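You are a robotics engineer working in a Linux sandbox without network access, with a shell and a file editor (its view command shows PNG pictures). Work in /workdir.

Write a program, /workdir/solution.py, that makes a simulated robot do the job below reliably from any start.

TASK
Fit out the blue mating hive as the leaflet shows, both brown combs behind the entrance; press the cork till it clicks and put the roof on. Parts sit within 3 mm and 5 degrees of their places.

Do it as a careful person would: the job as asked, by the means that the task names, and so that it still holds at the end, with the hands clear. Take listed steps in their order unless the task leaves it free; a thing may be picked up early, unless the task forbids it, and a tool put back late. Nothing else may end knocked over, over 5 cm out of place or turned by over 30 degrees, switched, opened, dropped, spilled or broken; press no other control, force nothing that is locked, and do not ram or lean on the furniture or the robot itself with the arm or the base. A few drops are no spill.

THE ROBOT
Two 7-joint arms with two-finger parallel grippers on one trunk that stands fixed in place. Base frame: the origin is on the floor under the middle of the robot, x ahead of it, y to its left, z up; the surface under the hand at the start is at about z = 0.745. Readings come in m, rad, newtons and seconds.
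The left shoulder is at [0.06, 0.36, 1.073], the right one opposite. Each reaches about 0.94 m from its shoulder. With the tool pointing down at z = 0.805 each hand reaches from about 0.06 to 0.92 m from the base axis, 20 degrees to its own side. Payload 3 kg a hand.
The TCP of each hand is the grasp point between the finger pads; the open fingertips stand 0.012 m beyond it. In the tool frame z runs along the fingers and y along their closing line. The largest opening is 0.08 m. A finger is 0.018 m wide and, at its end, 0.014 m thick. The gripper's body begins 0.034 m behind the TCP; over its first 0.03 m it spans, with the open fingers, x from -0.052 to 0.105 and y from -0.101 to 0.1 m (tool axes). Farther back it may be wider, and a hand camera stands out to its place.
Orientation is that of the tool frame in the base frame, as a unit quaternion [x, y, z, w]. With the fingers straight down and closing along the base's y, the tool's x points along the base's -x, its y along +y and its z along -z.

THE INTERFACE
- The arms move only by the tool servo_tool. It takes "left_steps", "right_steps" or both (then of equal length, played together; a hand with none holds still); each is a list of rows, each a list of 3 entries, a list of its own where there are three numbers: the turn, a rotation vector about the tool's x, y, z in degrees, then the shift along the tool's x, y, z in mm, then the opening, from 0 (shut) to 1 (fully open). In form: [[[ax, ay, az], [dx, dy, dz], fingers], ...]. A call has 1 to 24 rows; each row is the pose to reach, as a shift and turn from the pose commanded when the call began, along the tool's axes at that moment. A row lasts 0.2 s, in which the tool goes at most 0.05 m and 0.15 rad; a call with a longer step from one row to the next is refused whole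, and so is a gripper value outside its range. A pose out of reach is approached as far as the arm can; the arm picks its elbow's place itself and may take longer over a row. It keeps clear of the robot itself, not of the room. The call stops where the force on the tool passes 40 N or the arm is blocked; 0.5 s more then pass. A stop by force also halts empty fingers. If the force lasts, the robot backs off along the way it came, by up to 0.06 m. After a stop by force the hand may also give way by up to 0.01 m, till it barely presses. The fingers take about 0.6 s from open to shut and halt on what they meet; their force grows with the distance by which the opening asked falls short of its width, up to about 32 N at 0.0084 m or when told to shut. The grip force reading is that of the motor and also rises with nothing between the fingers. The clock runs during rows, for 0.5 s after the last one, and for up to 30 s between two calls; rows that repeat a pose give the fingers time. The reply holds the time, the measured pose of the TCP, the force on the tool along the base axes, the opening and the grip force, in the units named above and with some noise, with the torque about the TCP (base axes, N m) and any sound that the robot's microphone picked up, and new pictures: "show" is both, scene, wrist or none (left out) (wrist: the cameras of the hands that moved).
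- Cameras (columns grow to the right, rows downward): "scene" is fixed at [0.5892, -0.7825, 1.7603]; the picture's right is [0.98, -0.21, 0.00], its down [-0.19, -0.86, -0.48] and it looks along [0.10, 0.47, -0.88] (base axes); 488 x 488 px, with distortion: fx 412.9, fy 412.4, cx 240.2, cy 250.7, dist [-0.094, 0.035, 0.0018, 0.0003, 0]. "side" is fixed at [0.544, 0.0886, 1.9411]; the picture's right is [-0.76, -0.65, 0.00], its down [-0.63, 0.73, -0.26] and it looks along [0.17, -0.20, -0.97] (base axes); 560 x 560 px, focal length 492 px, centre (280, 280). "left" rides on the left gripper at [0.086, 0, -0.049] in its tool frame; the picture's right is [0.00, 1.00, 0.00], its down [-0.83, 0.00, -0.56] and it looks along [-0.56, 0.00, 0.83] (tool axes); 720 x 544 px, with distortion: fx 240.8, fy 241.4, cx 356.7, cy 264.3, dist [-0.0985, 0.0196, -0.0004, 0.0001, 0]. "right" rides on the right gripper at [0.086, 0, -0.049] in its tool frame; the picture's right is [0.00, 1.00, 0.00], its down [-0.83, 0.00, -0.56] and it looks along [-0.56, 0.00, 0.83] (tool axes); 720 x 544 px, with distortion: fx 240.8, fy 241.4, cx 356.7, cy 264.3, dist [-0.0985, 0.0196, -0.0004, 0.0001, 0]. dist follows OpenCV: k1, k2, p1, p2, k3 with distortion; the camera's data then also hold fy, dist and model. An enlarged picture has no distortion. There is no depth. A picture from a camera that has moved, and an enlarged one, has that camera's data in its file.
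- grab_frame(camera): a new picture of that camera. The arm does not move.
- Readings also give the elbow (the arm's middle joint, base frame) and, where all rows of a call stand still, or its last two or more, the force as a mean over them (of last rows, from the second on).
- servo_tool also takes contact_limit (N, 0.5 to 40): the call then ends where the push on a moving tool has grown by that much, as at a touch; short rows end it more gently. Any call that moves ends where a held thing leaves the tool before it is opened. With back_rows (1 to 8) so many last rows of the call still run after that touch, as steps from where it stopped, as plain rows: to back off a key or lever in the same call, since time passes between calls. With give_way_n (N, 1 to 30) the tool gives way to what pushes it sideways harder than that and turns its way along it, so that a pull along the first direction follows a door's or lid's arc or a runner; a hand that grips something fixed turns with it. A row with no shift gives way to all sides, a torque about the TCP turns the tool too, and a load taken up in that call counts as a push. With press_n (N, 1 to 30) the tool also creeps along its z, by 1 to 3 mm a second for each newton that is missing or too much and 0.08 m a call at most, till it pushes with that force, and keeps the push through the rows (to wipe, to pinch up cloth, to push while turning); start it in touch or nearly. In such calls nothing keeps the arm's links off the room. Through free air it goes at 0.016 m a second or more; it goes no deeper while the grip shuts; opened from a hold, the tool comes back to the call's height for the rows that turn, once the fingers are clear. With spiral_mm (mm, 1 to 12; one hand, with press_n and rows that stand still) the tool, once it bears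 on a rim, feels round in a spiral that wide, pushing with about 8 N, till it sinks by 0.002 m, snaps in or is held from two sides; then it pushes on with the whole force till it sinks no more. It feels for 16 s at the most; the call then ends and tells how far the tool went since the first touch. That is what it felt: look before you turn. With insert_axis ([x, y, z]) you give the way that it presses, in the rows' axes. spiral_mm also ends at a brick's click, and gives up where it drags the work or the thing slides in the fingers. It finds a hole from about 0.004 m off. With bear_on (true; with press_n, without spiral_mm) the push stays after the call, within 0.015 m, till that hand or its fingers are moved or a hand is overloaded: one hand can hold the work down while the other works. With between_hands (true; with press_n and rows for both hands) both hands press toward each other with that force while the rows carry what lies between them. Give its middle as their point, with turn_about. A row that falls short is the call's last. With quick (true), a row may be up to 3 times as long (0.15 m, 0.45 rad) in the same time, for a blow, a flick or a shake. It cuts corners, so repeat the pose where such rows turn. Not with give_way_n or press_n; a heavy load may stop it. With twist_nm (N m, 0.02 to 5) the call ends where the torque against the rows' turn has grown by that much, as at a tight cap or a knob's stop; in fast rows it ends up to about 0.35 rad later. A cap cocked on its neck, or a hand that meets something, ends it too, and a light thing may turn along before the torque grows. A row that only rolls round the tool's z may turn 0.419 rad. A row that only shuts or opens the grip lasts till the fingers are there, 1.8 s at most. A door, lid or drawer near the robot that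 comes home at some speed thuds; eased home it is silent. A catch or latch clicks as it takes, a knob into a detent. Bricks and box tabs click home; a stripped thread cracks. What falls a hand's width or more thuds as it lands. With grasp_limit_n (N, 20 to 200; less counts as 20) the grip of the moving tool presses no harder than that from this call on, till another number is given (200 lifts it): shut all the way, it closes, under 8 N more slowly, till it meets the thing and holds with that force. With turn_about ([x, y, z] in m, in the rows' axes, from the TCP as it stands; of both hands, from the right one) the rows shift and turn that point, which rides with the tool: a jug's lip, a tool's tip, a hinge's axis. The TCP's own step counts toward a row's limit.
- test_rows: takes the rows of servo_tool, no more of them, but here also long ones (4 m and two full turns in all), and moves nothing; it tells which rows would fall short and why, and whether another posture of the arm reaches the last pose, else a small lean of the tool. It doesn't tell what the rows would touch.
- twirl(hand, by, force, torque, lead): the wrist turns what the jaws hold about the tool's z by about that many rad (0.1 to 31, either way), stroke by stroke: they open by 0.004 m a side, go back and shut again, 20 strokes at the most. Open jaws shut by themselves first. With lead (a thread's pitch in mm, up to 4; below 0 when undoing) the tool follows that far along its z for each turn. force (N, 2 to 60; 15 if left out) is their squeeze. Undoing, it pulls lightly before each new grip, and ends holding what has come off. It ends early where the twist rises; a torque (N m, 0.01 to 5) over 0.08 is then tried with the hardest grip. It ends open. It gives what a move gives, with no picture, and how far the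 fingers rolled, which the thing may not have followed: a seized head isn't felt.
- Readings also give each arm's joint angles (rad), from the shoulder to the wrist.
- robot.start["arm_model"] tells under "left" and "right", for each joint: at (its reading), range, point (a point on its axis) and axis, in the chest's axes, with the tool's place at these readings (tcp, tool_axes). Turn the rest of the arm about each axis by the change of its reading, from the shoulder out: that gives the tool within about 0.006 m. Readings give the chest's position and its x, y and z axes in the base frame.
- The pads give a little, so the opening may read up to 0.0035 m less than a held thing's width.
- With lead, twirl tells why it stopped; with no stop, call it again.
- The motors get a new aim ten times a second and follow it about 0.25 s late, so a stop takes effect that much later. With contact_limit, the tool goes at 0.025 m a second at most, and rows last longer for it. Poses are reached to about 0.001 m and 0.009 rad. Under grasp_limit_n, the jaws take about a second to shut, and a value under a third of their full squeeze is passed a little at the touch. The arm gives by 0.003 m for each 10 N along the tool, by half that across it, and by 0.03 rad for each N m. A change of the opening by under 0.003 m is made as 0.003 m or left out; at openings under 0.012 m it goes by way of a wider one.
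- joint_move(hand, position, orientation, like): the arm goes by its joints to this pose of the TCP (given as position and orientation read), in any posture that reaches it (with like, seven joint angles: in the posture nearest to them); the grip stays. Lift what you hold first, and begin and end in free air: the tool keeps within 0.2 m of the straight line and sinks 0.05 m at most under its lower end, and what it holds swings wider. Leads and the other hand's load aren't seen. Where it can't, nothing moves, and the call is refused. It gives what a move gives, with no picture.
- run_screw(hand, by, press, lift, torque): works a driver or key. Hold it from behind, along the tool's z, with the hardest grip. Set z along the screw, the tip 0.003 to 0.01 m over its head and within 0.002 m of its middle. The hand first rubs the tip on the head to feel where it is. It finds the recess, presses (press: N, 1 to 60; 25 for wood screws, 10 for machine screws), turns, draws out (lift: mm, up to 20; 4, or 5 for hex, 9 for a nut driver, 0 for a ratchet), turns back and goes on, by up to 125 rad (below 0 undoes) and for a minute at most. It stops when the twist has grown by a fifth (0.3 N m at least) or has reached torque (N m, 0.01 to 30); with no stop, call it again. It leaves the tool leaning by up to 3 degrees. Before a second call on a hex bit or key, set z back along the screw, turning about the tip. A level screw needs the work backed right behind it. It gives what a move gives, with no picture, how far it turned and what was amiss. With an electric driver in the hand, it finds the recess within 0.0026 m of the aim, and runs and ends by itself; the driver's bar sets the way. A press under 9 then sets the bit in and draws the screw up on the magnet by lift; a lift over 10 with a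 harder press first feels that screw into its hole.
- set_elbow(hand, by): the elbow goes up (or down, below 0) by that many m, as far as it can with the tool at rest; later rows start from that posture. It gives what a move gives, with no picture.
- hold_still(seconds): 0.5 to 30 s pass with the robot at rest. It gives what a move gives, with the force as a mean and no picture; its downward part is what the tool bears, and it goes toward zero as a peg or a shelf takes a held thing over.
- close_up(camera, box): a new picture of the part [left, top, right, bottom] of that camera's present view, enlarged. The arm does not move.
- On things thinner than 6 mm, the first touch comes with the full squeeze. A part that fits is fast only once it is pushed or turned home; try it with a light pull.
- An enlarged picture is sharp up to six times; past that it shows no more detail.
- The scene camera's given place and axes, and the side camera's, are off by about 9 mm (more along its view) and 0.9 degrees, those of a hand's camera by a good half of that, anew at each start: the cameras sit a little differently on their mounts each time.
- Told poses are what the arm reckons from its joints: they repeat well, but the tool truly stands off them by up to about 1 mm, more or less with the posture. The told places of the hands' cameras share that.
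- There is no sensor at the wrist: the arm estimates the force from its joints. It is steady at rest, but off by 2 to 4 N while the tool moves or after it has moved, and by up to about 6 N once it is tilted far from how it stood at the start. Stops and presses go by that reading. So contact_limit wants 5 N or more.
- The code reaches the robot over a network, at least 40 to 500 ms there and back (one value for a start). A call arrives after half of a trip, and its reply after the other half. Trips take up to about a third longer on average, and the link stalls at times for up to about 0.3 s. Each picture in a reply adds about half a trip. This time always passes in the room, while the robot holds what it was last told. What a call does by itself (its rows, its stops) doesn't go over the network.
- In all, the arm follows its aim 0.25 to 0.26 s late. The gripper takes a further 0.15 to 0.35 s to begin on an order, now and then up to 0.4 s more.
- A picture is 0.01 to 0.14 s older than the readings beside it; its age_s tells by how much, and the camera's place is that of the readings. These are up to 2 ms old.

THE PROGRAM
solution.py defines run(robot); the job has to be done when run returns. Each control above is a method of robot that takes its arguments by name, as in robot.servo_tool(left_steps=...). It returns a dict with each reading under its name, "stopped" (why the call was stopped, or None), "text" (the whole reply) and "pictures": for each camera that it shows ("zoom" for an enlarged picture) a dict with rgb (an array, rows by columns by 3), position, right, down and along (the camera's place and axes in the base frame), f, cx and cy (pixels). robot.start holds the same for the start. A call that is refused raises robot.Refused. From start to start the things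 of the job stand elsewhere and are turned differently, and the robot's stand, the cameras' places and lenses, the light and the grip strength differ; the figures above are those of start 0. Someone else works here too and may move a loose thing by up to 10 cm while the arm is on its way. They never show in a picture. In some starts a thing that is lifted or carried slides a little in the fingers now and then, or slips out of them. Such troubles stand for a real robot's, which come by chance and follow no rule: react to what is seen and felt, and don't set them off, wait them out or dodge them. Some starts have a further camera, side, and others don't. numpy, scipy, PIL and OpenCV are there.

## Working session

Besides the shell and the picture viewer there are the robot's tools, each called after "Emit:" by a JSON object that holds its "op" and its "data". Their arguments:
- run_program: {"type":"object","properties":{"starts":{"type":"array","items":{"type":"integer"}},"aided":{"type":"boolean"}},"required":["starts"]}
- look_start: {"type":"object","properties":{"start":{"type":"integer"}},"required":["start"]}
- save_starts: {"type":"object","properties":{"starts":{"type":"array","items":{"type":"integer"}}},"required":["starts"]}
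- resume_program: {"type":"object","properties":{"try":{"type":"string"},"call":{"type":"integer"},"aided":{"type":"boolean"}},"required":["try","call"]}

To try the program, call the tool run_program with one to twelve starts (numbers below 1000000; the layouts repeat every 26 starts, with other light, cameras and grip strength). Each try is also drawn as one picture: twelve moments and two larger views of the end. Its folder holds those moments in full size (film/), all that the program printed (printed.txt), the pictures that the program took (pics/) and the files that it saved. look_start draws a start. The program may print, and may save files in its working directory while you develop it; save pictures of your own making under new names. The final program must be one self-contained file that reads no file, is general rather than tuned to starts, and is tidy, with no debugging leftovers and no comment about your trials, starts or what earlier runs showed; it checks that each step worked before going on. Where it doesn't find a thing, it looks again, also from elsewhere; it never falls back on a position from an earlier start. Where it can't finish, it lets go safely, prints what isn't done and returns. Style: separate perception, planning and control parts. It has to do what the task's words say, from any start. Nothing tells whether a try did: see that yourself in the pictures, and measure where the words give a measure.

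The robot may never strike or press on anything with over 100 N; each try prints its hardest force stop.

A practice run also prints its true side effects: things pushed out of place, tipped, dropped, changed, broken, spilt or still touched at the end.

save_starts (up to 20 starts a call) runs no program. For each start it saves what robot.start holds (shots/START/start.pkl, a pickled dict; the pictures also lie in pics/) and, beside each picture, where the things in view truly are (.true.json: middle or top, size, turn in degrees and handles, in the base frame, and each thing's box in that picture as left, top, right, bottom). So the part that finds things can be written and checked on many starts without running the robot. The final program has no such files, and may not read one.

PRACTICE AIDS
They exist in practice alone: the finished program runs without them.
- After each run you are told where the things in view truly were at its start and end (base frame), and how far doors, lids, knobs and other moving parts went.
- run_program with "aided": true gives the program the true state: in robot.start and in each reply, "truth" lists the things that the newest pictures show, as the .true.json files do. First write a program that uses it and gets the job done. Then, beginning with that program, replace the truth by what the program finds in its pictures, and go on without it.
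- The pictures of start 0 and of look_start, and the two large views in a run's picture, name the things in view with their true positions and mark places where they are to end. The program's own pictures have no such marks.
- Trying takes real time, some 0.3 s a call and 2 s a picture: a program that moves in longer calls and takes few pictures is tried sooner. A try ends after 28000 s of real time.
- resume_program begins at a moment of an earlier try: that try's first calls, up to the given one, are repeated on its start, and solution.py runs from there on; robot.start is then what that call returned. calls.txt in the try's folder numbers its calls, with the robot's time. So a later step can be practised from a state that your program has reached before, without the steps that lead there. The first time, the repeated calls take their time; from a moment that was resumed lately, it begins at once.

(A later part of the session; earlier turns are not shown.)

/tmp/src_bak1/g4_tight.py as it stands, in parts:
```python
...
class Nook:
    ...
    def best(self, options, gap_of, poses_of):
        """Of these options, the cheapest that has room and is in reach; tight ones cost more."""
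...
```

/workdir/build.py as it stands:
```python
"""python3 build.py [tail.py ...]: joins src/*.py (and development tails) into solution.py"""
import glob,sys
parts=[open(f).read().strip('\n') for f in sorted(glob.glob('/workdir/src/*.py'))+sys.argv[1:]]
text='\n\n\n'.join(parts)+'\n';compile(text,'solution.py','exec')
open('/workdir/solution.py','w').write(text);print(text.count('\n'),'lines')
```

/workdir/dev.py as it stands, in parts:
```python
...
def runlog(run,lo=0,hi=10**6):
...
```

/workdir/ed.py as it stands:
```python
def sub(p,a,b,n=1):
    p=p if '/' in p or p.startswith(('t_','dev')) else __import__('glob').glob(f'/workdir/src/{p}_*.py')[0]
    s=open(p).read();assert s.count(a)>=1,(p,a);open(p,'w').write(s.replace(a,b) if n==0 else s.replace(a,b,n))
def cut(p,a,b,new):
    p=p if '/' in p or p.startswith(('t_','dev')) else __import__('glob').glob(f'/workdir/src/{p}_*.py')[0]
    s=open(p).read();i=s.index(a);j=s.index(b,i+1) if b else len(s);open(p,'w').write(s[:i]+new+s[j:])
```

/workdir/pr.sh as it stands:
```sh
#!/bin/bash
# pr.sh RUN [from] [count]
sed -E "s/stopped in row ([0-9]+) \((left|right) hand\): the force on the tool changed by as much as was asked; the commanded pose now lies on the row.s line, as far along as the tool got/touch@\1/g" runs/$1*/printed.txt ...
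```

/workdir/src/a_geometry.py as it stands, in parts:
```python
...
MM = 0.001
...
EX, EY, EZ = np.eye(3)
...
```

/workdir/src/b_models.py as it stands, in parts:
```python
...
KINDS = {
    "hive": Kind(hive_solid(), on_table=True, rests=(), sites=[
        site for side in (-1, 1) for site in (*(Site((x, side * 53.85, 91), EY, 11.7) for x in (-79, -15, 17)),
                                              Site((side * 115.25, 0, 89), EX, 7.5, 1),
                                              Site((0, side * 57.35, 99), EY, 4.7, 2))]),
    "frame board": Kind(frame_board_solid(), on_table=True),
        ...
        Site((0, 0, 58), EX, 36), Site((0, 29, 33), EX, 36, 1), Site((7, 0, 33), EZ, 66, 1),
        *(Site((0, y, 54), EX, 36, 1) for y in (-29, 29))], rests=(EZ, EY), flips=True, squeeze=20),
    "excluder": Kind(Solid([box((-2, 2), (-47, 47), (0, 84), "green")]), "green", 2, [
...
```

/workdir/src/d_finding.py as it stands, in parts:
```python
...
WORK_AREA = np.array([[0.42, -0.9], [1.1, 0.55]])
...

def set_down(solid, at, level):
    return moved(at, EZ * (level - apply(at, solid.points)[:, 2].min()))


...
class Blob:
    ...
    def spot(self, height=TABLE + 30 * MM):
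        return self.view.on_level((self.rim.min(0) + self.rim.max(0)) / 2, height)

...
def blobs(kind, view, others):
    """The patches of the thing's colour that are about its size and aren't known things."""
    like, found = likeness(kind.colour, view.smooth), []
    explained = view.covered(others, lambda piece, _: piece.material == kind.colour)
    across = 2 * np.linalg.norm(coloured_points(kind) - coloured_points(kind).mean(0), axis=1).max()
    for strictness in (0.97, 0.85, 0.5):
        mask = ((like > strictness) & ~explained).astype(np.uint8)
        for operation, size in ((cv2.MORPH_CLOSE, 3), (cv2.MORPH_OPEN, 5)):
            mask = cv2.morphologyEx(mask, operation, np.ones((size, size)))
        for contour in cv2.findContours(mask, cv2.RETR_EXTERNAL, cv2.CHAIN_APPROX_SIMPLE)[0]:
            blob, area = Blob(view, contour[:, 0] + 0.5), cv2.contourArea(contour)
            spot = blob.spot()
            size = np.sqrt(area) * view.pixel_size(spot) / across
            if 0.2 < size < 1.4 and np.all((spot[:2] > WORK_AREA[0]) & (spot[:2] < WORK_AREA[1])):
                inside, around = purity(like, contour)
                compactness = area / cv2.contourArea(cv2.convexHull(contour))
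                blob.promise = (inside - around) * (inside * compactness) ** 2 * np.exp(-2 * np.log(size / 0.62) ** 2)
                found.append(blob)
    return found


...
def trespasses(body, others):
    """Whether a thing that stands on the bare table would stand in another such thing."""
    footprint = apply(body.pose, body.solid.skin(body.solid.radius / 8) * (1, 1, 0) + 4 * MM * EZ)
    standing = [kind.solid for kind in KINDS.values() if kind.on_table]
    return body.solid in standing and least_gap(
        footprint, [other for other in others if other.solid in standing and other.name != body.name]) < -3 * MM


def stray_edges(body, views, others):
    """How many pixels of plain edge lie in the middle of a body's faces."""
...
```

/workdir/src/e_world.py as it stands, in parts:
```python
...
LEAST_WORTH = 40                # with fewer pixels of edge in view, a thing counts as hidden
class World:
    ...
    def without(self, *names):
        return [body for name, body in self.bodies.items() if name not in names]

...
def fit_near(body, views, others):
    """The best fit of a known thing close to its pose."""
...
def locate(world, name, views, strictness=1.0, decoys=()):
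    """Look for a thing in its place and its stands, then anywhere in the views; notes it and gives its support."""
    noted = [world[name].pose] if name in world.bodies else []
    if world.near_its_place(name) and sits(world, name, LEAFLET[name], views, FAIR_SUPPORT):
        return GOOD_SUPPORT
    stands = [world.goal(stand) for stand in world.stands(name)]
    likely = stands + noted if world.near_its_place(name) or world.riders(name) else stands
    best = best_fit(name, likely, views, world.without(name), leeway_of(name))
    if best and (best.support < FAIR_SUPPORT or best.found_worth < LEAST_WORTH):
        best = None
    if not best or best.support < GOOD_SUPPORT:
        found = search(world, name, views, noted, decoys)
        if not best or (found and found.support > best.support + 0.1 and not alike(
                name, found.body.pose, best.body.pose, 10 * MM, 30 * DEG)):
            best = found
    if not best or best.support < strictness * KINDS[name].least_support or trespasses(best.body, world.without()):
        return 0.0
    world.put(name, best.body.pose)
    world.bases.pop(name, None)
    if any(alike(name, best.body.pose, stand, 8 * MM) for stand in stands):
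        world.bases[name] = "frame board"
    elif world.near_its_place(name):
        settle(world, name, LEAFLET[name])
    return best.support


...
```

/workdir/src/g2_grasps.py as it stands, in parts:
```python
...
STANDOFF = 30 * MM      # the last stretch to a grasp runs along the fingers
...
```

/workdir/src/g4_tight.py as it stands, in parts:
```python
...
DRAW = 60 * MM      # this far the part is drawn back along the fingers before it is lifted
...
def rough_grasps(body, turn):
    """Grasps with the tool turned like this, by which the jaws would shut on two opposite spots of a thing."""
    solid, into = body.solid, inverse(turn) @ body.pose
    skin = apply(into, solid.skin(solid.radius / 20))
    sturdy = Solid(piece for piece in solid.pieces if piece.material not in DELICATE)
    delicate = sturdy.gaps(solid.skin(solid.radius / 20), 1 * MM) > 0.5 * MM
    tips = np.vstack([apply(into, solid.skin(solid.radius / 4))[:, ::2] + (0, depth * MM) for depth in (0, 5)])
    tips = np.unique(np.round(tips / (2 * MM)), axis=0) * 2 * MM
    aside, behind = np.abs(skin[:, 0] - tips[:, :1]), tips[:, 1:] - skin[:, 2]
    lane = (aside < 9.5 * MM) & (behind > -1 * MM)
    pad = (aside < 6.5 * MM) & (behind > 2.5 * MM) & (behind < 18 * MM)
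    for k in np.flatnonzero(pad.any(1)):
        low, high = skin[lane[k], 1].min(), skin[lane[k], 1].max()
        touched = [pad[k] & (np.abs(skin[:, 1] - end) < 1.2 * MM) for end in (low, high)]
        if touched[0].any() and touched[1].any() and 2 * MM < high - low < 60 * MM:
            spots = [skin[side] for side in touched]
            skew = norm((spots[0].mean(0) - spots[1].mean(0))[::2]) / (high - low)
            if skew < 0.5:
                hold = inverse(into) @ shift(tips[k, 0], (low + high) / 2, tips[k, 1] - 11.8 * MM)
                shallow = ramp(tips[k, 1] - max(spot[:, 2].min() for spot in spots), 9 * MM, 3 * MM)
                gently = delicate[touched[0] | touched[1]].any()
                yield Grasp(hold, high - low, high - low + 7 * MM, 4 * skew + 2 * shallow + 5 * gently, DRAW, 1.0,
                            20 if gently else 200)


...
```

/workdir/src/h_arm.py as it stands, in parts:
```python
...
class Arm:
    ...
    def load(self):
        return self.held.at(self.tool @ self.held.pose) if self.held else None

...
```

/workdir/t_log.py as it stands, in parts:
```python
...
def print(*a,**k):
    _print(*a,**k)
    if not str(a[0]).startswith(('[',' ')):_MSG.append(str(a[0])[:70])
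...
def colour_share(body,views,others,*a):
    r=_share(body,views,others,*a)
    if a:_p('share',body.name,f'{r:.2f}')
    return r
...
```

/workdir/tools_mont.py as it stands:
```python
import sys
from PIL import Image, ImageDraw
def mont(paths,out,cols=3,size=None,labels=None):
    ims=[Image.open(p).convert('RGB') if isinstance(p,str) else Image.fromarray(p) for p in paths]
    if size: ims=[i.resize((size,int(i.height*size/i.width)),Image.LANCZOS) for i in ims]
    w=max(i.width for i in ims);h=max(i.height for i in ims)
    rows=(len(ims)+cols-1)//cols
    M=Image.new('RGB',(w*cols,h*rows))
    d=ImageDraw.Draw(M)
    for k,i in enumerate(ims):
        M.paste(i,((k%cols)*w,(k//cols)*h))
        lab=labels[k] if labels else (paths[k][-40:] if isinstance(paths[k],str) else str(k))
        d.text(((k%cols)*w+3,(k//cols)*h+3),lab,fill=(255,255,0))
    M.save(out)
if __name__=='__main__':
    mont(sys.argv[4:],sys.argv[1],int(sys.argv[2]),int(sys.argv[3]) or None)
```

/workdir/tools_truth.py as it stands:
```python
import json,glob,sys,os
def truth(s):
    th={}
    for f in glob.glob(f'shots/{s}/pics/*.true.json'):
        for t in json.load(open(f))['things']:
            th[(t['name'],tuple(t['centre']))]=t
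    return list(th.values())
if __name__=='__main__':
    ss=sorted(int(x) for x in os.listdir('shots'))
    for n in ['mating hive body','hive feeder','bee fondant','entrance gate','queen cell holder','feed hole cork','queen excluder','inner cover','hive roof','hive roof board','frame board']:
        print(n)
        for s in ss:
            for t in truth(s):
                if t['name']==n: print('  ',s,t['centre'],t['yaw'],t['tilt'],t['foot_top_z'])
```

```bash
cd /workdir && ./pr.sh 041_start66 1 80 170; ls runs/041_start66/*.jpg | head -40
```

```text
[72 204s] step =========== fondant [ 0.1  0.2 -0.1] [0.3 0.6 0.1]
[76 215s] locate fondant 0.66  [ 575. -720.  795.] yaw 137 
[82 234s] locate fondant 0.57  [ 414. -732.  786.] yaw -121 
[82 252s] from_table -> r c=19.8 w=66 tcp=[10, -4, 33] lean=22 hd=7 to None lean=30 hd=-45
[84 273s] follow fondant False 0.02/260 a0.05 [-0.4  0.4  0.6] [ 0.   0.1 -0.1] 
fondant: the fondant is not where it was
[88 284s] locate fondant 0.00    
[94 303s] locate fondant 0.54  [ 629. -608.  792.] yaw -49 
[94 303s] from_table -> r c=8.4 w=36 tcp=[0, 3, 62] lean=34 hd=57 to feeder lean=30 hd=175
[96 311s] follow fondant False 0.02/238 a0.09 [-0.6  0.2 -0.6] [-0.1  0.3  0.6] 
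fondant: the fondant is not where it was
[101 323s] locate fondant 0.00    
[107 343s] locate fondant 0.00    
[115 374s] locate fondant 0.00    
[126 403s] follow hive True 0.76/4721 a0.76 [-1.1 -0.9  0. ] [ 0.2 -0.1 -0.3] 
[126 404s] follow frame board True 0.70/1894 a0.70 [ 0.3  0.2 -0.9] [ 0. -0.  0.] 
[126 404s] follow gate True 0.79/328 a0.79 [ 0.2 -0.1  0.1] [-0.1 -0.1 -0. ] 
[126 404s] follow cell holder True 0.80/188 a0.80 [ 2.2 -4.2 -0. ] [-5.9 -1.2 -0.7] 
[126 404s] follow roof True 0.87/1192 a0.87 [ 0.2 -0.5 -0.4] [ 0.  -0.1  0.1] 
[126 404s] follow inner cover True 0.84/985 a0.84 [-0.2  0.   0.1] [-0.3 -0.1 -0. ] 
[126 405s] follow roof board True 0.86/339 a0.86 [ 0.7  0.3 -0.9] [-0.1  0.   0.1] 
[126 413s] locate fondant 0.31  [ 691. -267.  791.] yaw 125 
[130 433s] locate fondant 0.53  [ 686. -235.  792.] yaw 3 
[136 459s] locate fondant 0.67  [ 678. -246.  803.] yaw 174 
[136 459s] from_table -> NONE
[136 467s] draw_out c=0.8 w=36 lean=30 hd=88
[138 484s] follow fondant True 0.61/262 a0.61 [-0.4 -2.6 -1.1] [-0.4  0.1  0.2] 
[140 487s] follow fondant True 0.64/266 a0.64 [ 0.  -0.2  0. ] [-0.   0.  -0.1] 
[142 495s] grip -> width 31.9 F [ 0.   0.9 -2.3]
[143 501s] put_aside fondant
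[152 592s] locate fondant 0.80  [ 646. -605.  790.] yaw 148 
[152 593s] from_table -> r c=6.3 w=36 tcp=[0, 0, 63] lean=1 hd=58 to feeder lean=0 hd=-5
[154 597s] follow fondant True 0.77/269 a0.77 [ 0.7  0.8 -0.5] [ 2.9 -1.   0.1] 
[156 601s] follow fondant True 0.76/261 a0.76 [ 0.2 -1.4 -1.7] [-1.9 -0.4 -0.1] 
fondant: the jaws missed the fondant
[164 621s] locate fondant 0.83  [ 646. -604.  790.] yaw 148 
[164 622s] from_table -> r c=7.1 w=36 tcp=[0, -1, 63] lean=15 hd=58 to feeder lean=15 hd=-5
[166 626s] follow fondant True 0.73/262 a0.73 [ 0.7 -0.4 -1.5] [ 1.6 -1.4  0.6] 
[168 630s] follow fondant True 0.74/266 a0.74 [0.1 0.7 0.6] [ 0.9 -0.6 -0.2] 
fondant: the jaws missed the fondant
[176 652s] locate fondant 0.84  [ 646. -605.  790.] yaw 149 
[176 653s] from_table -> r c=7.8 w=36 tcp=[0, 0, 66] lean=2 hd=59 to feeder lean=0 hd=-5
[178 657s] follow fondant True 0.63/269 a0.63 [-0.3 -0.  -0.6] [ 0.1 -0.2 -0.1] 
[180 660s] follow fondant True 0.69/260 a0.69 [ 0.8 -2.4 -1.9] [-0.6 -1.3  0. ] 
fondant: the jaws missed the fondant
[188 683s] locate fondant 0.80  [ 647. -605.  790.] yaw 148 
[188 683s] from_table -> r c=7.8 w=36 tcp=[0, -3, 62] lean=30 hd=59 to feeder lean=30 hd=-5
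[190 690s] follow fondant True 0.58/260 a0.58 [-0.2  0.  -0.4] [-0.4 -0.  -0. ] 
[192 698s] follow fondant True 0.59/269 a0.59 [ 0.5 -1.2 -0.8] [-0.4 -1.2  0.1] 
fondant: the jaws missed the fondant
[200 723s] locate fondant 0.80  [ 647. -605.  790.] yaw 149 
[200 724s] from_table -> r c=7.8 w=36 tcp=[0, 3, 62] lean=30 hd=59 to feeder lean=30 hd=-5
[202 730s] follow fondant True 0.56/258 a0.56 [-0.2  0.1 -0. ] [-0.5  0.1 -0. ] 
[204 735s] follow fondant True 0.66/270 a0.66 [ 1.2 -2.  -0.8] [-1.5 -2.   0.9] 
fondant: the jaws missed the fondant
[212 757s] locate fondant 0.83  [ 648. -606.  790.] yaw 150 
[212 757s] from_table -> r c=8.6 w=36 tcp=[0, -2, 66] lean=15 hd=59 to feeder lean=15 hd=-5
[214 762s] follow fondant True 0.64/260 a0.64 [0.  0.2 0.1] [ 0.5 -0.2 -0.1] 
[216 765s] follow fondant True 0.68/266 a0.68 [ 0.5  0.3 -0.7] [ 2.1 -1.8  0.2] 
fondant: the jaws missed the fondant
[224 788s] locate fondant 0.83  [ 648. -606.  790.] yaw 150 
[224 788s] from_table -> r c=9.4 w=36 tcp=[0, -4, 65] lean=30 hd=60 to feeder lean=30 hd=-5
[226 796s] follow fondant True 0.56/259 a0.56 [-0.5  0.3 -0.6] [ 0.1  0.  -0.2] 
[228 801s] follow fondant True 0.63/270 a0.63 [ 1.2 -1.5 -1.3] [-0.6 -1.9  0.5] 
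fondant: the jaws missed the fondant
[236 824s] locate fondant 0.82  [ 648. -607.  790.] yaw 150 
[236 824s] from_table -> r c=9.4 w=36 tcp=[0, 4, 65] lean=30 hd=61 to feeder lean=30 hd=-5
[238 831s] follow fondant True 0.59/260 a0.59 [-0.1  0.2 -0.2] [-0.3  0.1 -0.1] 
[240 835s] follow fondant True 0.62/272 a0.62 [ 1.  -1.7 -0.9] [-0.6 -1.8  0.5] 
fondant: the jaws missed the fondant
[248 858s] locate fondant 0.83  [ 648. -607.  790.] yaw 150 
[248 875s] from_table -> r c=11.1 w=36 tcp=[0, -4, 62] lean=45 hd=-119 to feeder lean=45 hd=175
[250 895s] follow fondant True 0.63/231 a0.63 [1.2 0.3 0.6] [-0.2 -1.2  0. ] 
[252 899s] follow fondant True 0.62/235 a0.62 [ 0.2 -0.2 -0. ] [-0.4 -0.4  0. ] 
fondant: the jaws missed the fondant
Not done: fondant
                                                                                                                                                                          
[257 914s] end
runs/041_start66/o074_lfondant.jpg
runs/041_start66/o076_lfondant.jpg
runs/041_start66/o078_lfondant.jpg
runs/041_start66/o084_ffondant.jpg
runs/041_start66/o094_lfondant.jpg
runs/041_start66/o096_ffondant.jpg
runs/041_start66/o119_lfondant.jpg
runs/041_start66/o122_lfondant.jpg
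runs/041_start66/o124_lfondant.jpg
runs/041_start66/o126_lfondant.jpg
runs/041_start66/o128_lfondant.jpg
runs/041_start66/o130_lfondant.jpg
runs/041_start66/o132_lfondant.jpg
runs/041_start66/o134_lfondant.jpg
runs/041_start66/o136_lfondant.jpg
runs/041_start66/o138_ffondant.jpg
runs/041_start66/o140_ffondant.jpg
runs/041_start66/o150_lfondant.jpg
runs/041_start66/o152_lfondant.jpg
runs/041_start66/o154_ffondant.jpg
runs/041_start66/o156_ffondant.jpg
runs/041_start66/o162_lfondant.jpg
runs/041_start66/o164_lfondant.jpg
runs/041_start66/o166_ffondant.jpg
runs/041_start66/o168_ffondant.jpg
runs/041_start66/o174_lfondant.jpg
runs/041_start66/o176_lfondant.jpg
runs/041_start66/o178_ffondant.jpg
runs/041_start66/o180_ffondant.jpg
runs/041_start66/o186_lfondant.jpg
runs/041_start66/o188_lfondant.jpg
runs/041_start66/o190_ffondant.jpg
runs/041_start66/o192_ffondant.jpg
runs/041_start66/o198_lfondant.jpg
runs/041_start66/o200_lfondant.jpg
runs/041_start66/o202_ffondant.jpg
runs/041_start66/o204_ffondant.jpg
runs/041_start66/o210_lfondant.jpg
runs/041_start66/o212_lfondant.jpg
runs/041_start66/o214_ffondant.jpg
```

```bash
cd /workdir && python3 - <<'E'
import pickle
J=pickle.load(open('runs/041_start66/joints.pkl','rb'))
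print([(j[0],round(j[3][1][4]*1000,1)) for j in J if 140<=j[0]<=260 and j[3][1][4]<0.036])
E
grep -n "slack" src/*.py | head; python3 tools_mont.py /tmp/m.jpg 3 520 runs/041_start66/o074_lfondant.jpg runs/041_start66/o076_lfondant.jpg runs/041_start66/o078_lfondant.jpg runs/041_start66/o094_lfondant.jpg runs/041_start66/o154_ffondant.jpg runs/041_start66/o156_ffondant.jpg
```

```text
[(142, 31.9), (143, 31.9), (144, 31.9), (145, 31.9), (146, 31.9), (158, 31.7), (170, 31.7), (182, 31.4), (194, 31.4), (206, 31.4), (218, 31.3), (230, 31.4), (242, 31.4), (254, 31.4)]
src/c_fitting.py:155:    slack = 0.6 * MM + 2 * view.pixel_size(body.middle)
src/c_fitting.py:156:    own, unhidden = owner == 0, behind > -slack
src/c_fitting.py:159:            | (behind.max(1) > 2 * slack))
src/c_fitting.py:289:        slack = np.where((shape.materials == "shade").any(1), 1.4, 0.55) * MM
src/c_fitting.py:290:        close = np.abs(residual) < np.maximum(slack / view.pixel_size(estimate.body.middle), 1.3)
src/g2_grasps.py:18:    slack: float = 4 * MM   # how far the width of the shut jaws may be off
src/h_arm.py:59:            self.grasp.slack, 0.75 * self.grasp.width)
```

View /tmp/m.jpg

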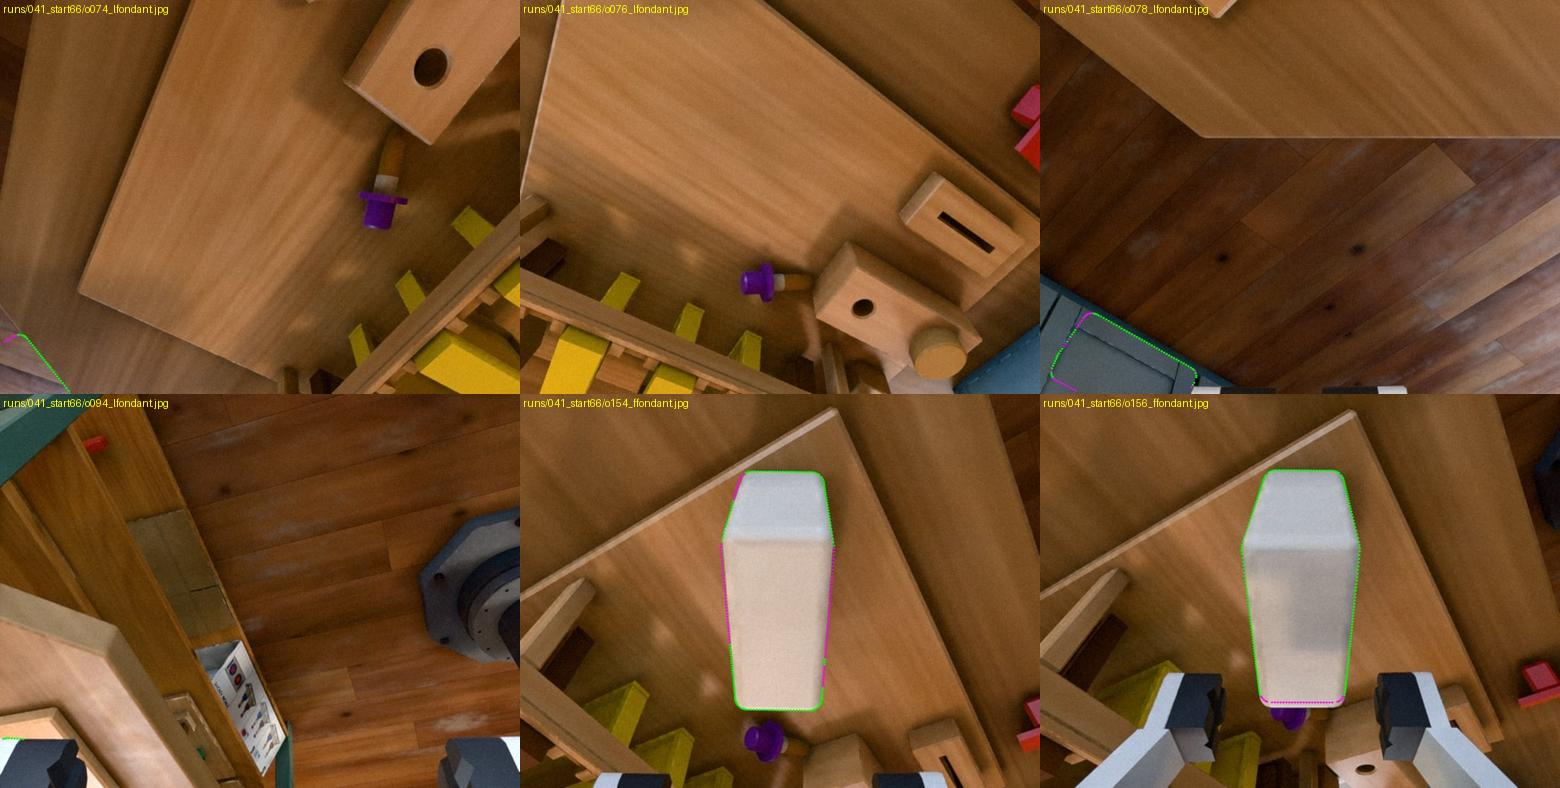

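```bash
cd /workdir && sed -n 1,75p src/g2_grasps.py; sed -n 125,160p src/b_models.py
```

```text
# ======================================================================================
# Planning, part 3: grasps, and which one takes a part to its place
# ======================================================================================

MOST_LEAN = 56 * DEG
CARRY_LEVEL = HIVE_TOP + 0.105
STANDOFF = 30 * MM      # the last stretch to a grasp runs along the fingers
REGRASP_COST = 6.0


@dataclass(eq=False)
class Grasp:
    hold: np.ndarray        # the tool's pose in the thing's frame
    width: float
    opening: float
    cost: float = 0.0
    standoff: float = STANDOFF
    slack: float = 4 * MM   # how far the width of the shut jaws may be off
    squeeze: float = 200


@functools.lru_cache(maxsize=None)
def swept_points(width, opening):
    """Points in the space that the gripper passes through on its way in and while it shuts."""
    profile = [(x * half, z) for half, z in ((9.3, -50), (9.3, 9), (6.5, 11.8)) for x in (-1, 1)]
    lanes = Solid(prism(profile, (side * (width / 2 + 1), side * (opening / 2 + 15.3)), "robot") for side in (-1, 1))
    return np.vstack([lanes.skin(3.5 * MM), finger_solid(round(opening)).skin(6 * MM), PALM.skin(12 * MM)])


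@functools.lru_cache(maxsize=None)
def grasps_of(kind):
    """All ways to take the thing at its sites, from every side and at three depths, that it leaves room for."""
    grasps = []
    for site in kind.sites:
        across, opening, tried = np.roll(site.closing, 1), max(site.width + site.play, 13), []
        for angle, flip, (depth, cost) in itertools.product(np.arange(0, 360, site.step) * DEG, (1, -1),
                                                            ((8, 0.7), (5, 0.3), (1, 0.0))):
            closing, approach = flip * site.closing, rot(site.closing, angle) @ across
            hold = pose(np.column_stack([np.cross(closing, approach), closing, approach]),
                        (site.point - depth * approach) * MM)
            tried.append(Grasp(hold, site.width * MM, opening * MM, site.cost + cost))
        swept = apply_all(np.array([grasp.hold for grasp in tried]), swept_points(site.width, opening))
        grasps += itertools.compress(tried, kind.solid.gaps(swept, 1 * MM).min(1) > 0.4 * MM)
    return grasps


class Berth:
    """How the gripper fits round a thing at one pose, for each twin of that pose (rows) and each grasp (columns).

    It may let go up to drop above the pose, and from just above there its camera should see the target.
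    """

    def __init__(self, name, at, grasps, relief, drop, target):
        self.twins, self.relief = twins_of(name, at), relief
        self.tools = self.twins[:, None] @ np.array([grasp.hold for grasp in grasps])
        self.cost, self.rise = np.full(self.tools.shape[:2], np.inf), np.zeros(self.tools.shape[:2])
        openings = np.array([grasp.opening for grasp in grasps])
        for opening in np.unique(openings):
            chosen = (lean_of(self.tools) < MOST_LEAN) & (openings == opening)
            self.rise[chosen] = np.maximum(relief.gripper_rise(self.tools[chosen], opening, 1), 0)
            chosen &= self.rise <= drop
            self.tools[chosen, 2, 3] += self.rise[chosen]
            low = self.tools[chosen]
            barred = np.maximum(*(relief.gripper_rise(low @ shift(z=-back), opening, 1)
                                  for back in (STANDOFF / 2, STANDOFF))) > 0
            tight = relief.gripper_rise(low, opening, 3) > 0
            eyes = apply_all(low, CAMERA_ON_TOOL[None, :3, 3])[:, 0] + EZ * max(target[2] - at[2, 3], 0.02)
            self.cost[chosen] = np.where(barred, np.inf, 1.2 * tight + 2.5 * relief.hides(eyes, target))
        self.cost += self.rise / (8 * MM) + [grasp.cost / 2 for grasp in grasps]

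    def rating(self, chain):
        cost = self.cost + chain.strain(self.tools)
        chosen = np.isfinite(cost)
        if chosen.any():
            low, high = self.tools[chosen], self.tools[chosen]
    """A place where the pads can hold a thing: its middle, the closing line, the width and a cost."""
    point: tuple
    closing: np.ndarray
    width: float
    cost: float = 0.0
    play: float = 9.0       # how much wider the jaws come
    step: float = 15.0      # degrees between the sides from which they may come


@dataclass(eq=False)
class Kind:
    solid: Solid
    colour: str = None      # by which it can be found in any pose
    spins: int = 1          # equal turns about z that leave it, and its sites, as they were
    sites: list = ()
    rests: tuple = (EZ,)    # its own directions that may point up when it is set down
    brinks: tuple = ()      # those that point up where, let go, it falls into the first of its rests
    flats: tuple = (EZ,)    # those that point up where it shows level faces to find it by
    on_table: bool = False  # always stands upright on the bare table
    lid: bool = False       # hides its seat from the camera
    flips: bool = False     # is the same upside down
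    squeeze: float = 200    # the hardest grip that it may be given, in N

    @property
    def least_support(self):
        """How well pictures have to bear it out; the plain outline of a lid is easily met by chance."""
        return 0.62 if self.lid else 0.38


def frame_kind(colour, comb_half):
    sites = [Site((0, 0, 72), EX, 18), Site((0, 25, 72), EX, 18, 1.5), Site((0, 46, 72), EX, 18, 2.5),
             Site((4, 54, 72), EZ, 12, 3), Site((-4, 54, 72), EZ, 12, 3)]
    return Kind(frame_solid(colour, comb_half), colour, 2, sites, rests=(unit((0, 66, 9.5)),), flats=(EX,))


BROWN_COMB, YELLOW_FRAME = frame_kind("brown", 8.5), frame_kind("yellow", 1)
```

```bash
cd /workdir && python3 - <<'E'
from ed import *
sub('b','''    squeeze: float = 200    # the hardest grip that it may be given, in N
''','''    squeeze: float = 200    # the hardest grip that it may be given, in N
    slack: float = 4.0      # how far the width of the jaws that hold it may be off
''')
sub('b','''rests=(EZ, EY), flips=True, squeeze=20),''','''rests=(EZ, EY), flips=True, squeeze=20, slack=8),''')
sub('g2','''    standoff: float = STANDOFF
    slack: float = 4 * MM   # how far the width of the shut jaws may be off
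''','''    slack: float = 0.0      # how far the width of the shut jaws may be off
    standoff: float = STANDOFF
''')
sub('g2','opening * MM, site.cost + cost))','opening * MM, site.cost + cost, kind.slack * MM))')
sub('g4','5 * gently, DRAW, 1.0,','5 * gently, 1.0, DRAW,')
sub('d','''def set_down(''','''def in_work_area(point):
    return np.all((point[:2] > WORK_AREA[0]) & (point[:2] < WORK_AREA[1]))


def set_down(''')
sub('d','np.all((spot[:2] > WORK_AREA[0]) & (spot[:2] < WORK_AREA[1]))','in_work_area(spot)')
sub('e','''    if not best or best.support < strictness * KINDS[name].least_support or trespasses(best.body, world.without()):
        return 0.0
''','''    if not best or not in_work_area(best.body.middle) or trespasses(best.body, world.without()):
        return 0.0
    if best.support < strictness * KINDS[name].least_support or best.found_worth < strictness * LEAST_WORTH:
        return 0.0
''')
E
grep -n "Grasp(" src/*.py; awk 'length>120{print FILENAME": "FNR}' src/*.py; AT=72 python3 mkres.py 040_start66 fondant fondant
```

```text
src/g2_grasps.py:41:            tried.append(Grasp(hold, site.width * MM, opening * MM, site.cost + cost, kind.slack * MM))
src/g4_tight.py:30:                yield Grasp(hold, high - low, high - low + 7 * MM, 4 * skew + 2 * shallow + 5 * gently, 1.0, DRAW,
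src/k_job.py:50:            self.failed.append(Grasp(inverse(world[name].pose) @ shove.tool, 0, 0))
3267 lines
resume 040_start66 call 43
```

Emit:
{"op": "resume_program", "data": {"try": "040_start66", "call": 72}}

```text
start 66: the program ran to its end; ended at 1262 s after 273 calls; force stops 0; side effects: none; picture: runs/042_start66/film.png
truly, at the start (base frame, m): mating hive body middle [0.708, -0.188, 0.795], turned 85.0 degrees; yellow foundation frame middle [0.801, -0.495, 0.804], turned -92.0 degrees; brown comb frame middle [0.796, -0.624, 0.804], turned -92.0 degrees; brown comb frame middle [0.803, -0.452, 0.804], turned -92.0 degrees; yellow foundation frame middle [0.8, -0.538, 0.804], turned -92.0 degrees; yellow foundation frame middle [0.798, -0.581, 0.804], turned -92.0 degrees; queen excluder middle [0.805, -0.399, 0.799], turned -92.0 degrees; hive feeder middle [0.66, -0.609, 0.799], turned -92.0 degrees; bee fondant middle [0.663, -0.529, 0.79], turned -92.0 degrees; entrance gate middle [0.567, -0.413, 0.75], turned 0.0 degrees; inner cover middle [0.66, 0.129, 0.767], turned 53.0 degrees; queen cell holder middle [0.714, -0.498, 0.766], turned 13.0 degrees; hive roof middle [0.944, 0.182, 0.784], turned -95.0 degrees; feed hole cork middle [0.695, -0.4, 0.794], turned -92.0 degrees; frame board middle [0.736, -0.512, 0.79], turned -92.0 degrees; hive roof board middle [0.785, 0.215, 0.751], turned -87.0 degrees
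truly, at the end (base frame, m): mating hive body middle [0.708, -0.188, 0.795], turned 85.0 degrees; yellow foundation frame middle [0.801, -0.495, 0.804], turned -92.0 degrees; brown comb frame middle [0.796, -0.624, 0.804], turned -92.0 degrees; brown comb frame middle [0.803, -0.452, 0.804], turned -92.0 degrees; yellow foundation frame middle [0.8, -0.538, 0.804], turned -92.0 degrees; yellow foundation frame middle [0.798, -0.581, 0.804], turned -92.0 degrees; queen excluder middle [0.805, -0.399, 0.799], turned -92.0 degrees; hive feeder middle [0.701, -0.104, 0.795], turned -95.0 degrees; bee fondant middle [0.704, -0.107, 0.79], turned -94.0 degrees; entrance gate middle [0.567, -0.413, 0.75], turned 0.0 degrees; inner cover middle [0.66, 0.129, 0.767], turned 53.0 degrees; queen cell holder middle [0.714, -0.498, 0.766], turned 13.0 degrees; hive roof middle [0.944, 0.182, 0.784], turned -95.0 degrees; feed hole cork middle [0.695, -0.4, 0.794], turned -92.0 degrees; frame board middle [0.736, -0.512, 0.79], turned -92.0 degrees
                                                                                                                                                                                                                                                                                                                                                                                                                                                                                                                                                                                                                                                                                                                                                                                                                                                                                                                                                                                                                                                                                                                                                                                                                                                                                                                                                                                               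                                                                                                                                                                                                                                                                                                                                                                                                                                                                                                                                                                                                                                                                                                                                                                               fondant: no hand can get at it|fondant: no hand can get at it|fondant: no hand can get at it|fondant: no hand can get at it|fondant: no hand can get at it|fondant: no hand can get at it|fondant: no hand can get at it|fondant: no hand can get at it|fondant: no hand can get at it|fondant: no hand can get at it|fondant: no hand can get at it|fondant: no hand can get at it|Not done: fondant
[345 1780s] end
```

```bash
cd /workdir && ./pr.sh 042_start66 1 70 170
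```

```text
[72 7s] step =========== fondant [ 0.1  0.2 -0.1] [0.3 0.6 0.1]
[73 11s]    reply None heard: thud F [0.5 0.1 0.4] z 918.2
[76 18s] locate fondant 0.00    
[82 38s] locate fondant 0.00    
[90 68s] locate fondant 0.00    
[101 97s] follow hive True 0.81/4715 a0.81 [-0.6  0.2  0.4] [ 0.2 -0.1  0.1] 
[101 97s] follow frame board True 0.72/2026 a0.72 [ 0.1  0.1 -0.7] [-0.   0.1  0. ] 
[101 97s] follow gate True 0.77/325 a0.77 [ 0.2 -0.2  0.4] [-0.1 -0.1 -0.2] 
[101 98s] follow cell holder True 0.72/177 a0.72 [ 1.9 -4.  -0.4] [-5.7 -0.7 -0.7] 
[101 98s] follow roof True 0.87/1193 a0.87 [ 0.3 -0.4 -0.3] [ 0.1 -0.1  0.1] 
[101 98s] follow inner cover True 0.84/985 a0.84 [-0.   0.  -0.1] [-0.3 -0.   0. ] 
[101 98s] follow roof board True 0.86/339 a0.86 [ 0.9  0.2 -0.9] [-0.  -0.   0.1] 
[101 106s] locate fondant 0.38  [856. 266. 779.] yaw -178 
[105 123s] locate fondant 0.00    
[111 145s] locate fondant 0.00    
[119 179s] locate fondant 0.00    
[119 187s] locate fondant 0.00    
[131 222s] follow hive True 0.68/4223 a0.68 [-0.8 -0.1 -0.1] [-0.3  0.2 -0.1] 
[131 223s] follow frame board True 0.66/1278 a0.66 [-0.3 -0.8  0.4] [-0.  -0.2 -0.1] 
[131 226s] follow gate True 0.61/259 a0.61 [-0.8 -0.1 -1.2] [ 0.3  1.3 -0.1] 
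[131 226s] follow cell holder True 0.67/109 a0.67 [ 0.3  0.2 -0.1] [ 0.2 -0.7  0. ] 
[131 226s] follow roof True 0.86/952 a0.86 [-0.3 -0.3 -0.6] [-0.1  0.3 -0.1] 
[131 226s] follow inner cover True 0.87/900 a0.87 [-0.2  0.1  0.5] [0.  0.8 0.1] 
[131 226s] follow roof board True 0.87/353 a0.87 [-0.1  0.6 -0.5] [ 0.1  0.1 -0.2] 
[131 233s] locate fondant 0.34  [848. 144. 776.] yaw 176 
[135 252s] locate fondant 0.00    
[141 272s] locate fondant 0.40  [857. 225. 774.] yaw 175 
[149 306s] locate fondant 0.00    
[149 312s] locate fondant 0.38  [849. 159. 779.] yaw 173 
[153 335s] locate fondant 0.00    
[159 356s] locate fondant 0.00    
[167 390s] locate fondant 0.00    
[178 423s] follow hive True 0.78/3415 a0.78 [ 0.9 -0.7  0. ] [-0.1 -0.3  0.2] 
[178 424s] follow frame board True 0.74/1603 a0.74 [1.2 0.3 0.6] [ 0.3  0.2 -0.1] 
[178 424s] follow gate True 0.70/354 a0.70 [-0.1 -0.1  0.1] [ 0.4 -0.9  2.5] 
[178 424s] follow cell holder True 0.78/144 a0.78 [0.7 0.4 0.4] [-0.1 -0.9 -0.1] 
[178 424s] follow roof True 0.80/948 a0.80 [ 0.5 -0.6  0.2] [ 0.  -0.6  0.2] 
[178 424s] follow inner cover True 0.84/705 a0.84 [ 0.2 -0.2 -0.7] [ 0.2 -0.7 -0.3] 
[178 424s] follow roof board True 0.72/290 a0.72 [-0.1 -0.3  0.2] [-0.  -0.  -0.1] 
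[178 432s] locate fondant 0.36  [1007. -181.  791.] yaw 158 
[182 448s] locate fondant 0.54  [1029. -169.  798.] yaw 7 
[188 465s] locate fondant 0.54  [1029. -170.  798.] yaw 5 
[188 466s] from_table -> NONE
[188 467s] drag fondant
[188 474s] drag fondant
[188 505s] drag fondant
fondant: no hand can get at it
[192 545s] locate fondant 0.60  [1029. -170.  798.] yaw 3 
[198 560s] locate fondant 0.57  [1030. -170.  798.] yaw 4 
[198 560s] from_table -> NONE
[198 560s] drag fondant
[198 568s] drag fondant
[198 598s] drag fondant
fondant: no hand can get at it
[202 636s] locate fondant 0.58  [1029. -170.  799.] yaw 3 
[208 651s] locate fondant 0.56  [1029. -170.  798.] yaw 4 
[208 651s] from_table -> NONE
[208 652s] drag fondant
[208 659s] drag fondant
[208 690s] drag fondant
fondant: no hand can get at it
[212 729s] locate fondant 0.55  [1031. -171.  797.] yaw 2 
[218 744s] locate fondant 0.52  [1032. -170.  795.] yaw 2 
[218 745s] from_table -> NONE
[218 745s] drag fondant
[218 752s] drag fondant
[218 782s] drag fondant
fondant: no hand can get at it
[222 822s] locate fondant 0.61  [1032. -170.  797.] yaw 8 
[228 838s] locate fondant 0.54  [1031. -170.  796.] yaw 6 
```

```bash
cd /workdir && python3 tools_mont.py /tmp/m.jpg 3 520 runs/042_start66/o180_lfondant.jpg runs/042_start66/o182_lfondant.jpg runs/042_start66/o18[4-8]_lfondant.jpg runs/042_start66/o13[57]_lfondant.jpg
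```

```text
(no output)
```

View /tmp/m.jpg

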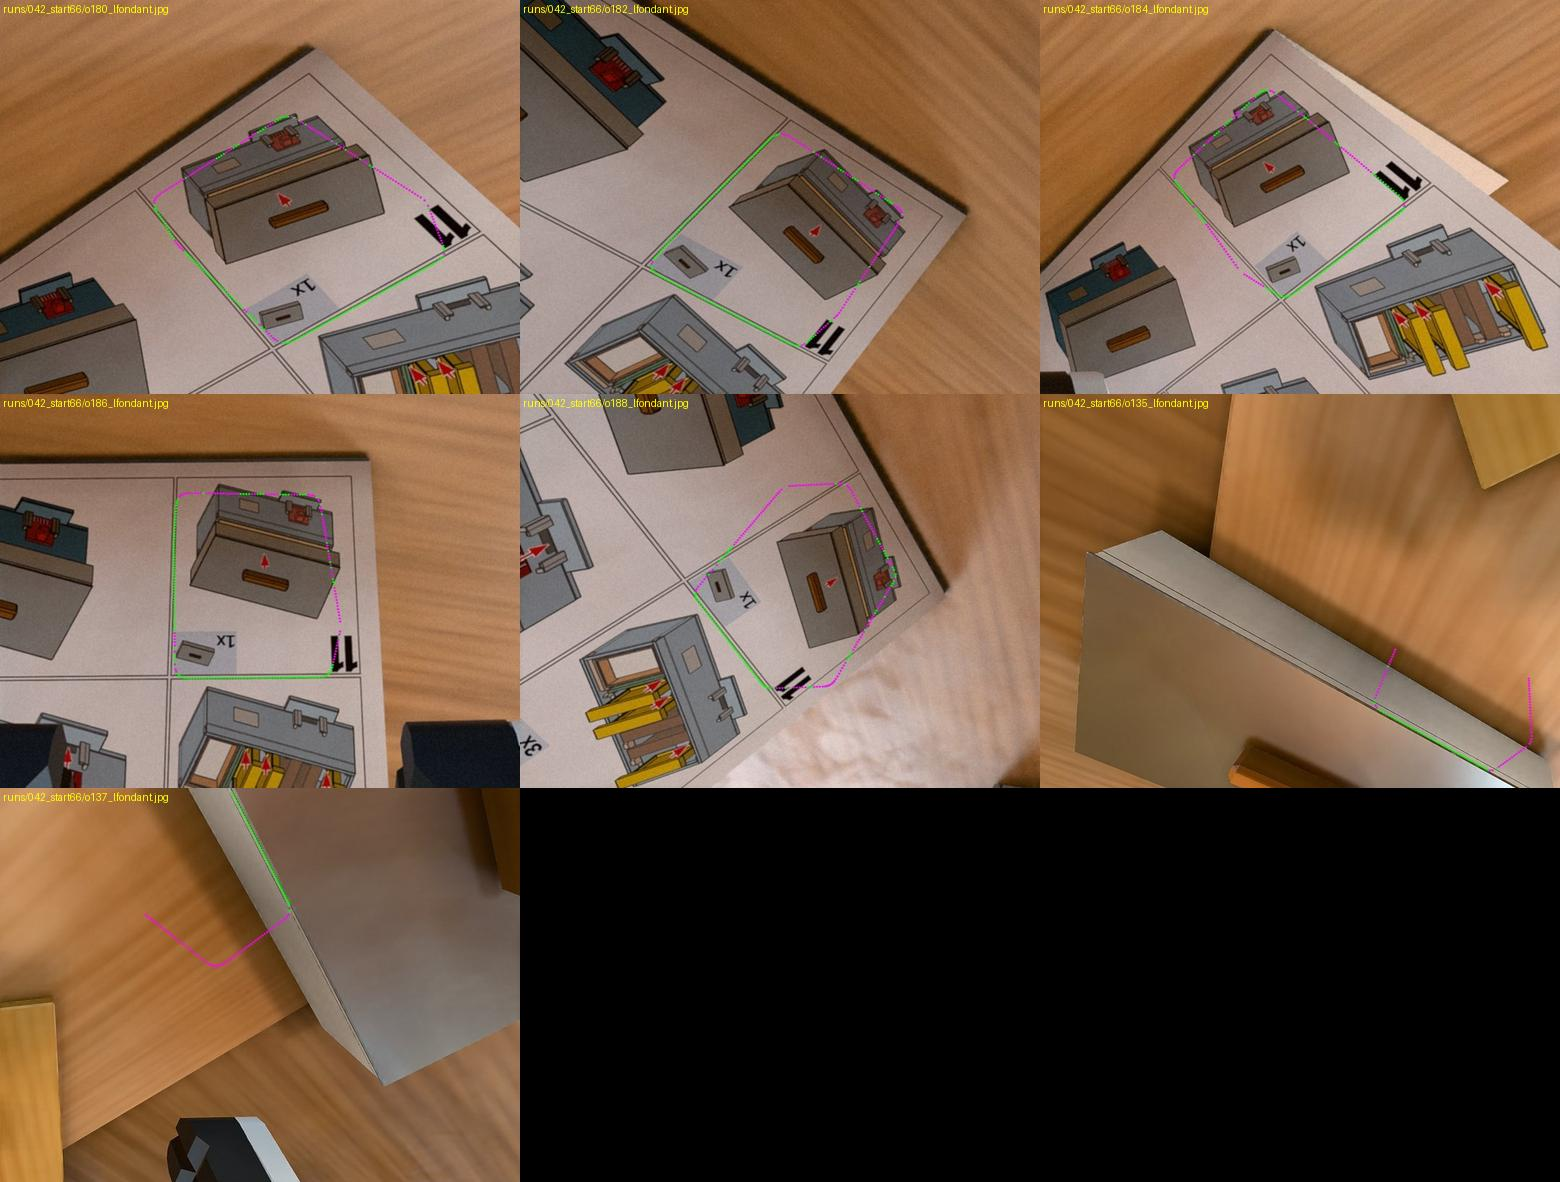

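```bash
cd /workdir && cat > t62.py <<'E'
from dev import *
def rep(run,ns,after):
    V,ms=runlog(run,min(ns),after+8);views=[V[n] for n in ns if n in V];w=V[min(n for n in V if n>=after)].world;b=w['fondant'];o=w.without('fondant')
    e=fit_near(b,views,o)
    print(run,ns[0],(b.middle*1000).round(),f'sup {e.support:.2f} found {e.found_worth:.0f} stray {stray_edges(e.body,views,o):.0f} share {colour_share(e.body,views,o):.2f}')
rep('042_start66',(180,182),183);rep('042_start66',(180,182,184,186,188),189);rep('042_start66',range(168,179),179);rep('042_start66',range(91,102),102);rep('042_start66',range(132,142),142)
rep('041_start66',(150,152),153);rep('041_start66',range(127,137),137);rep('041_start66',range(116,127),127);rep('041_start66',(138,),139)
rep('040_start66',(45,47),48);rep('040_start66',range(48,54),54);rep('040_start66',(62,64),65)
for s in range(62,74): rep(f'040_start{s}',range(1,12),24)
E
python3 t62.py
```

```text
042_start66 180 [1029. -169.  798.] sup 0.54 found 293 stray 7913 share 0.80
042_start66 180 [1029. -170.  798.] sup 0.54 found 705 stray 18205 share 0.81
042_start66 168 [1007. -181.  791.] sup 0.39 found 145 stray 760 share 0.67
042_start66 91 [856. 266. 779.] sup 0.36 found 80 stray 148 share 0.52
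042_start66 132 [857. 225. 774.] sup 0.39 found 236 stray 2726 share 0.33
041_start66 150 [ 646. -605.  790.] sup 0.79 found 393 stray 14 share 0.83
041_start66 127 [ 678. -246.  803.] sup 0.67 found 719 stray 715 share 0.65
041_start66 116 [ 691. -267.  791.] sup 0.28 found 98 stray 162 share 0.69
041_start66 138 [ 678. -245.  801.] sup 0.61 found 166 stray 21 share 0.87
040_start66 45 [ 663. -529.  791.] sup 0.79 found 409 stray 4 share 0.92
040_start66 48 [ 663. -529.  790.] sup 0.74 found 589 stray 156 share 0.87
040_start66 62 [ 644. -515.  790.] sup 0.96 found 503 stray 16 share 0.95Traceback (most recent call last):
  File "/workdir/t62.py", line 9, in <module>
    for s in range(62,74): rep(f'040_start{s}',range(1,12),24)
                           ~~~^^^^^^^^^^^^^^^^^^^^^^^^^^^^^^^^
  File "/workdir/t62.py", line 3, in rep
    V,ms=runlog(run,min(ns),after+8);views=[V[n] for n in ns if n in V];w=V[min(n for n in V if n>=after)].world;b=w['fondant'];o=w.without('fondant')
                                                                                                                   ~^^^^^^^^^^^
  File "/workdir/src/e_world.py", line 22, in __getitem__
    return self.bodies[name]
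           ~~~~~~~~~~~^^^^^^
KeyError: 'fondant'
```

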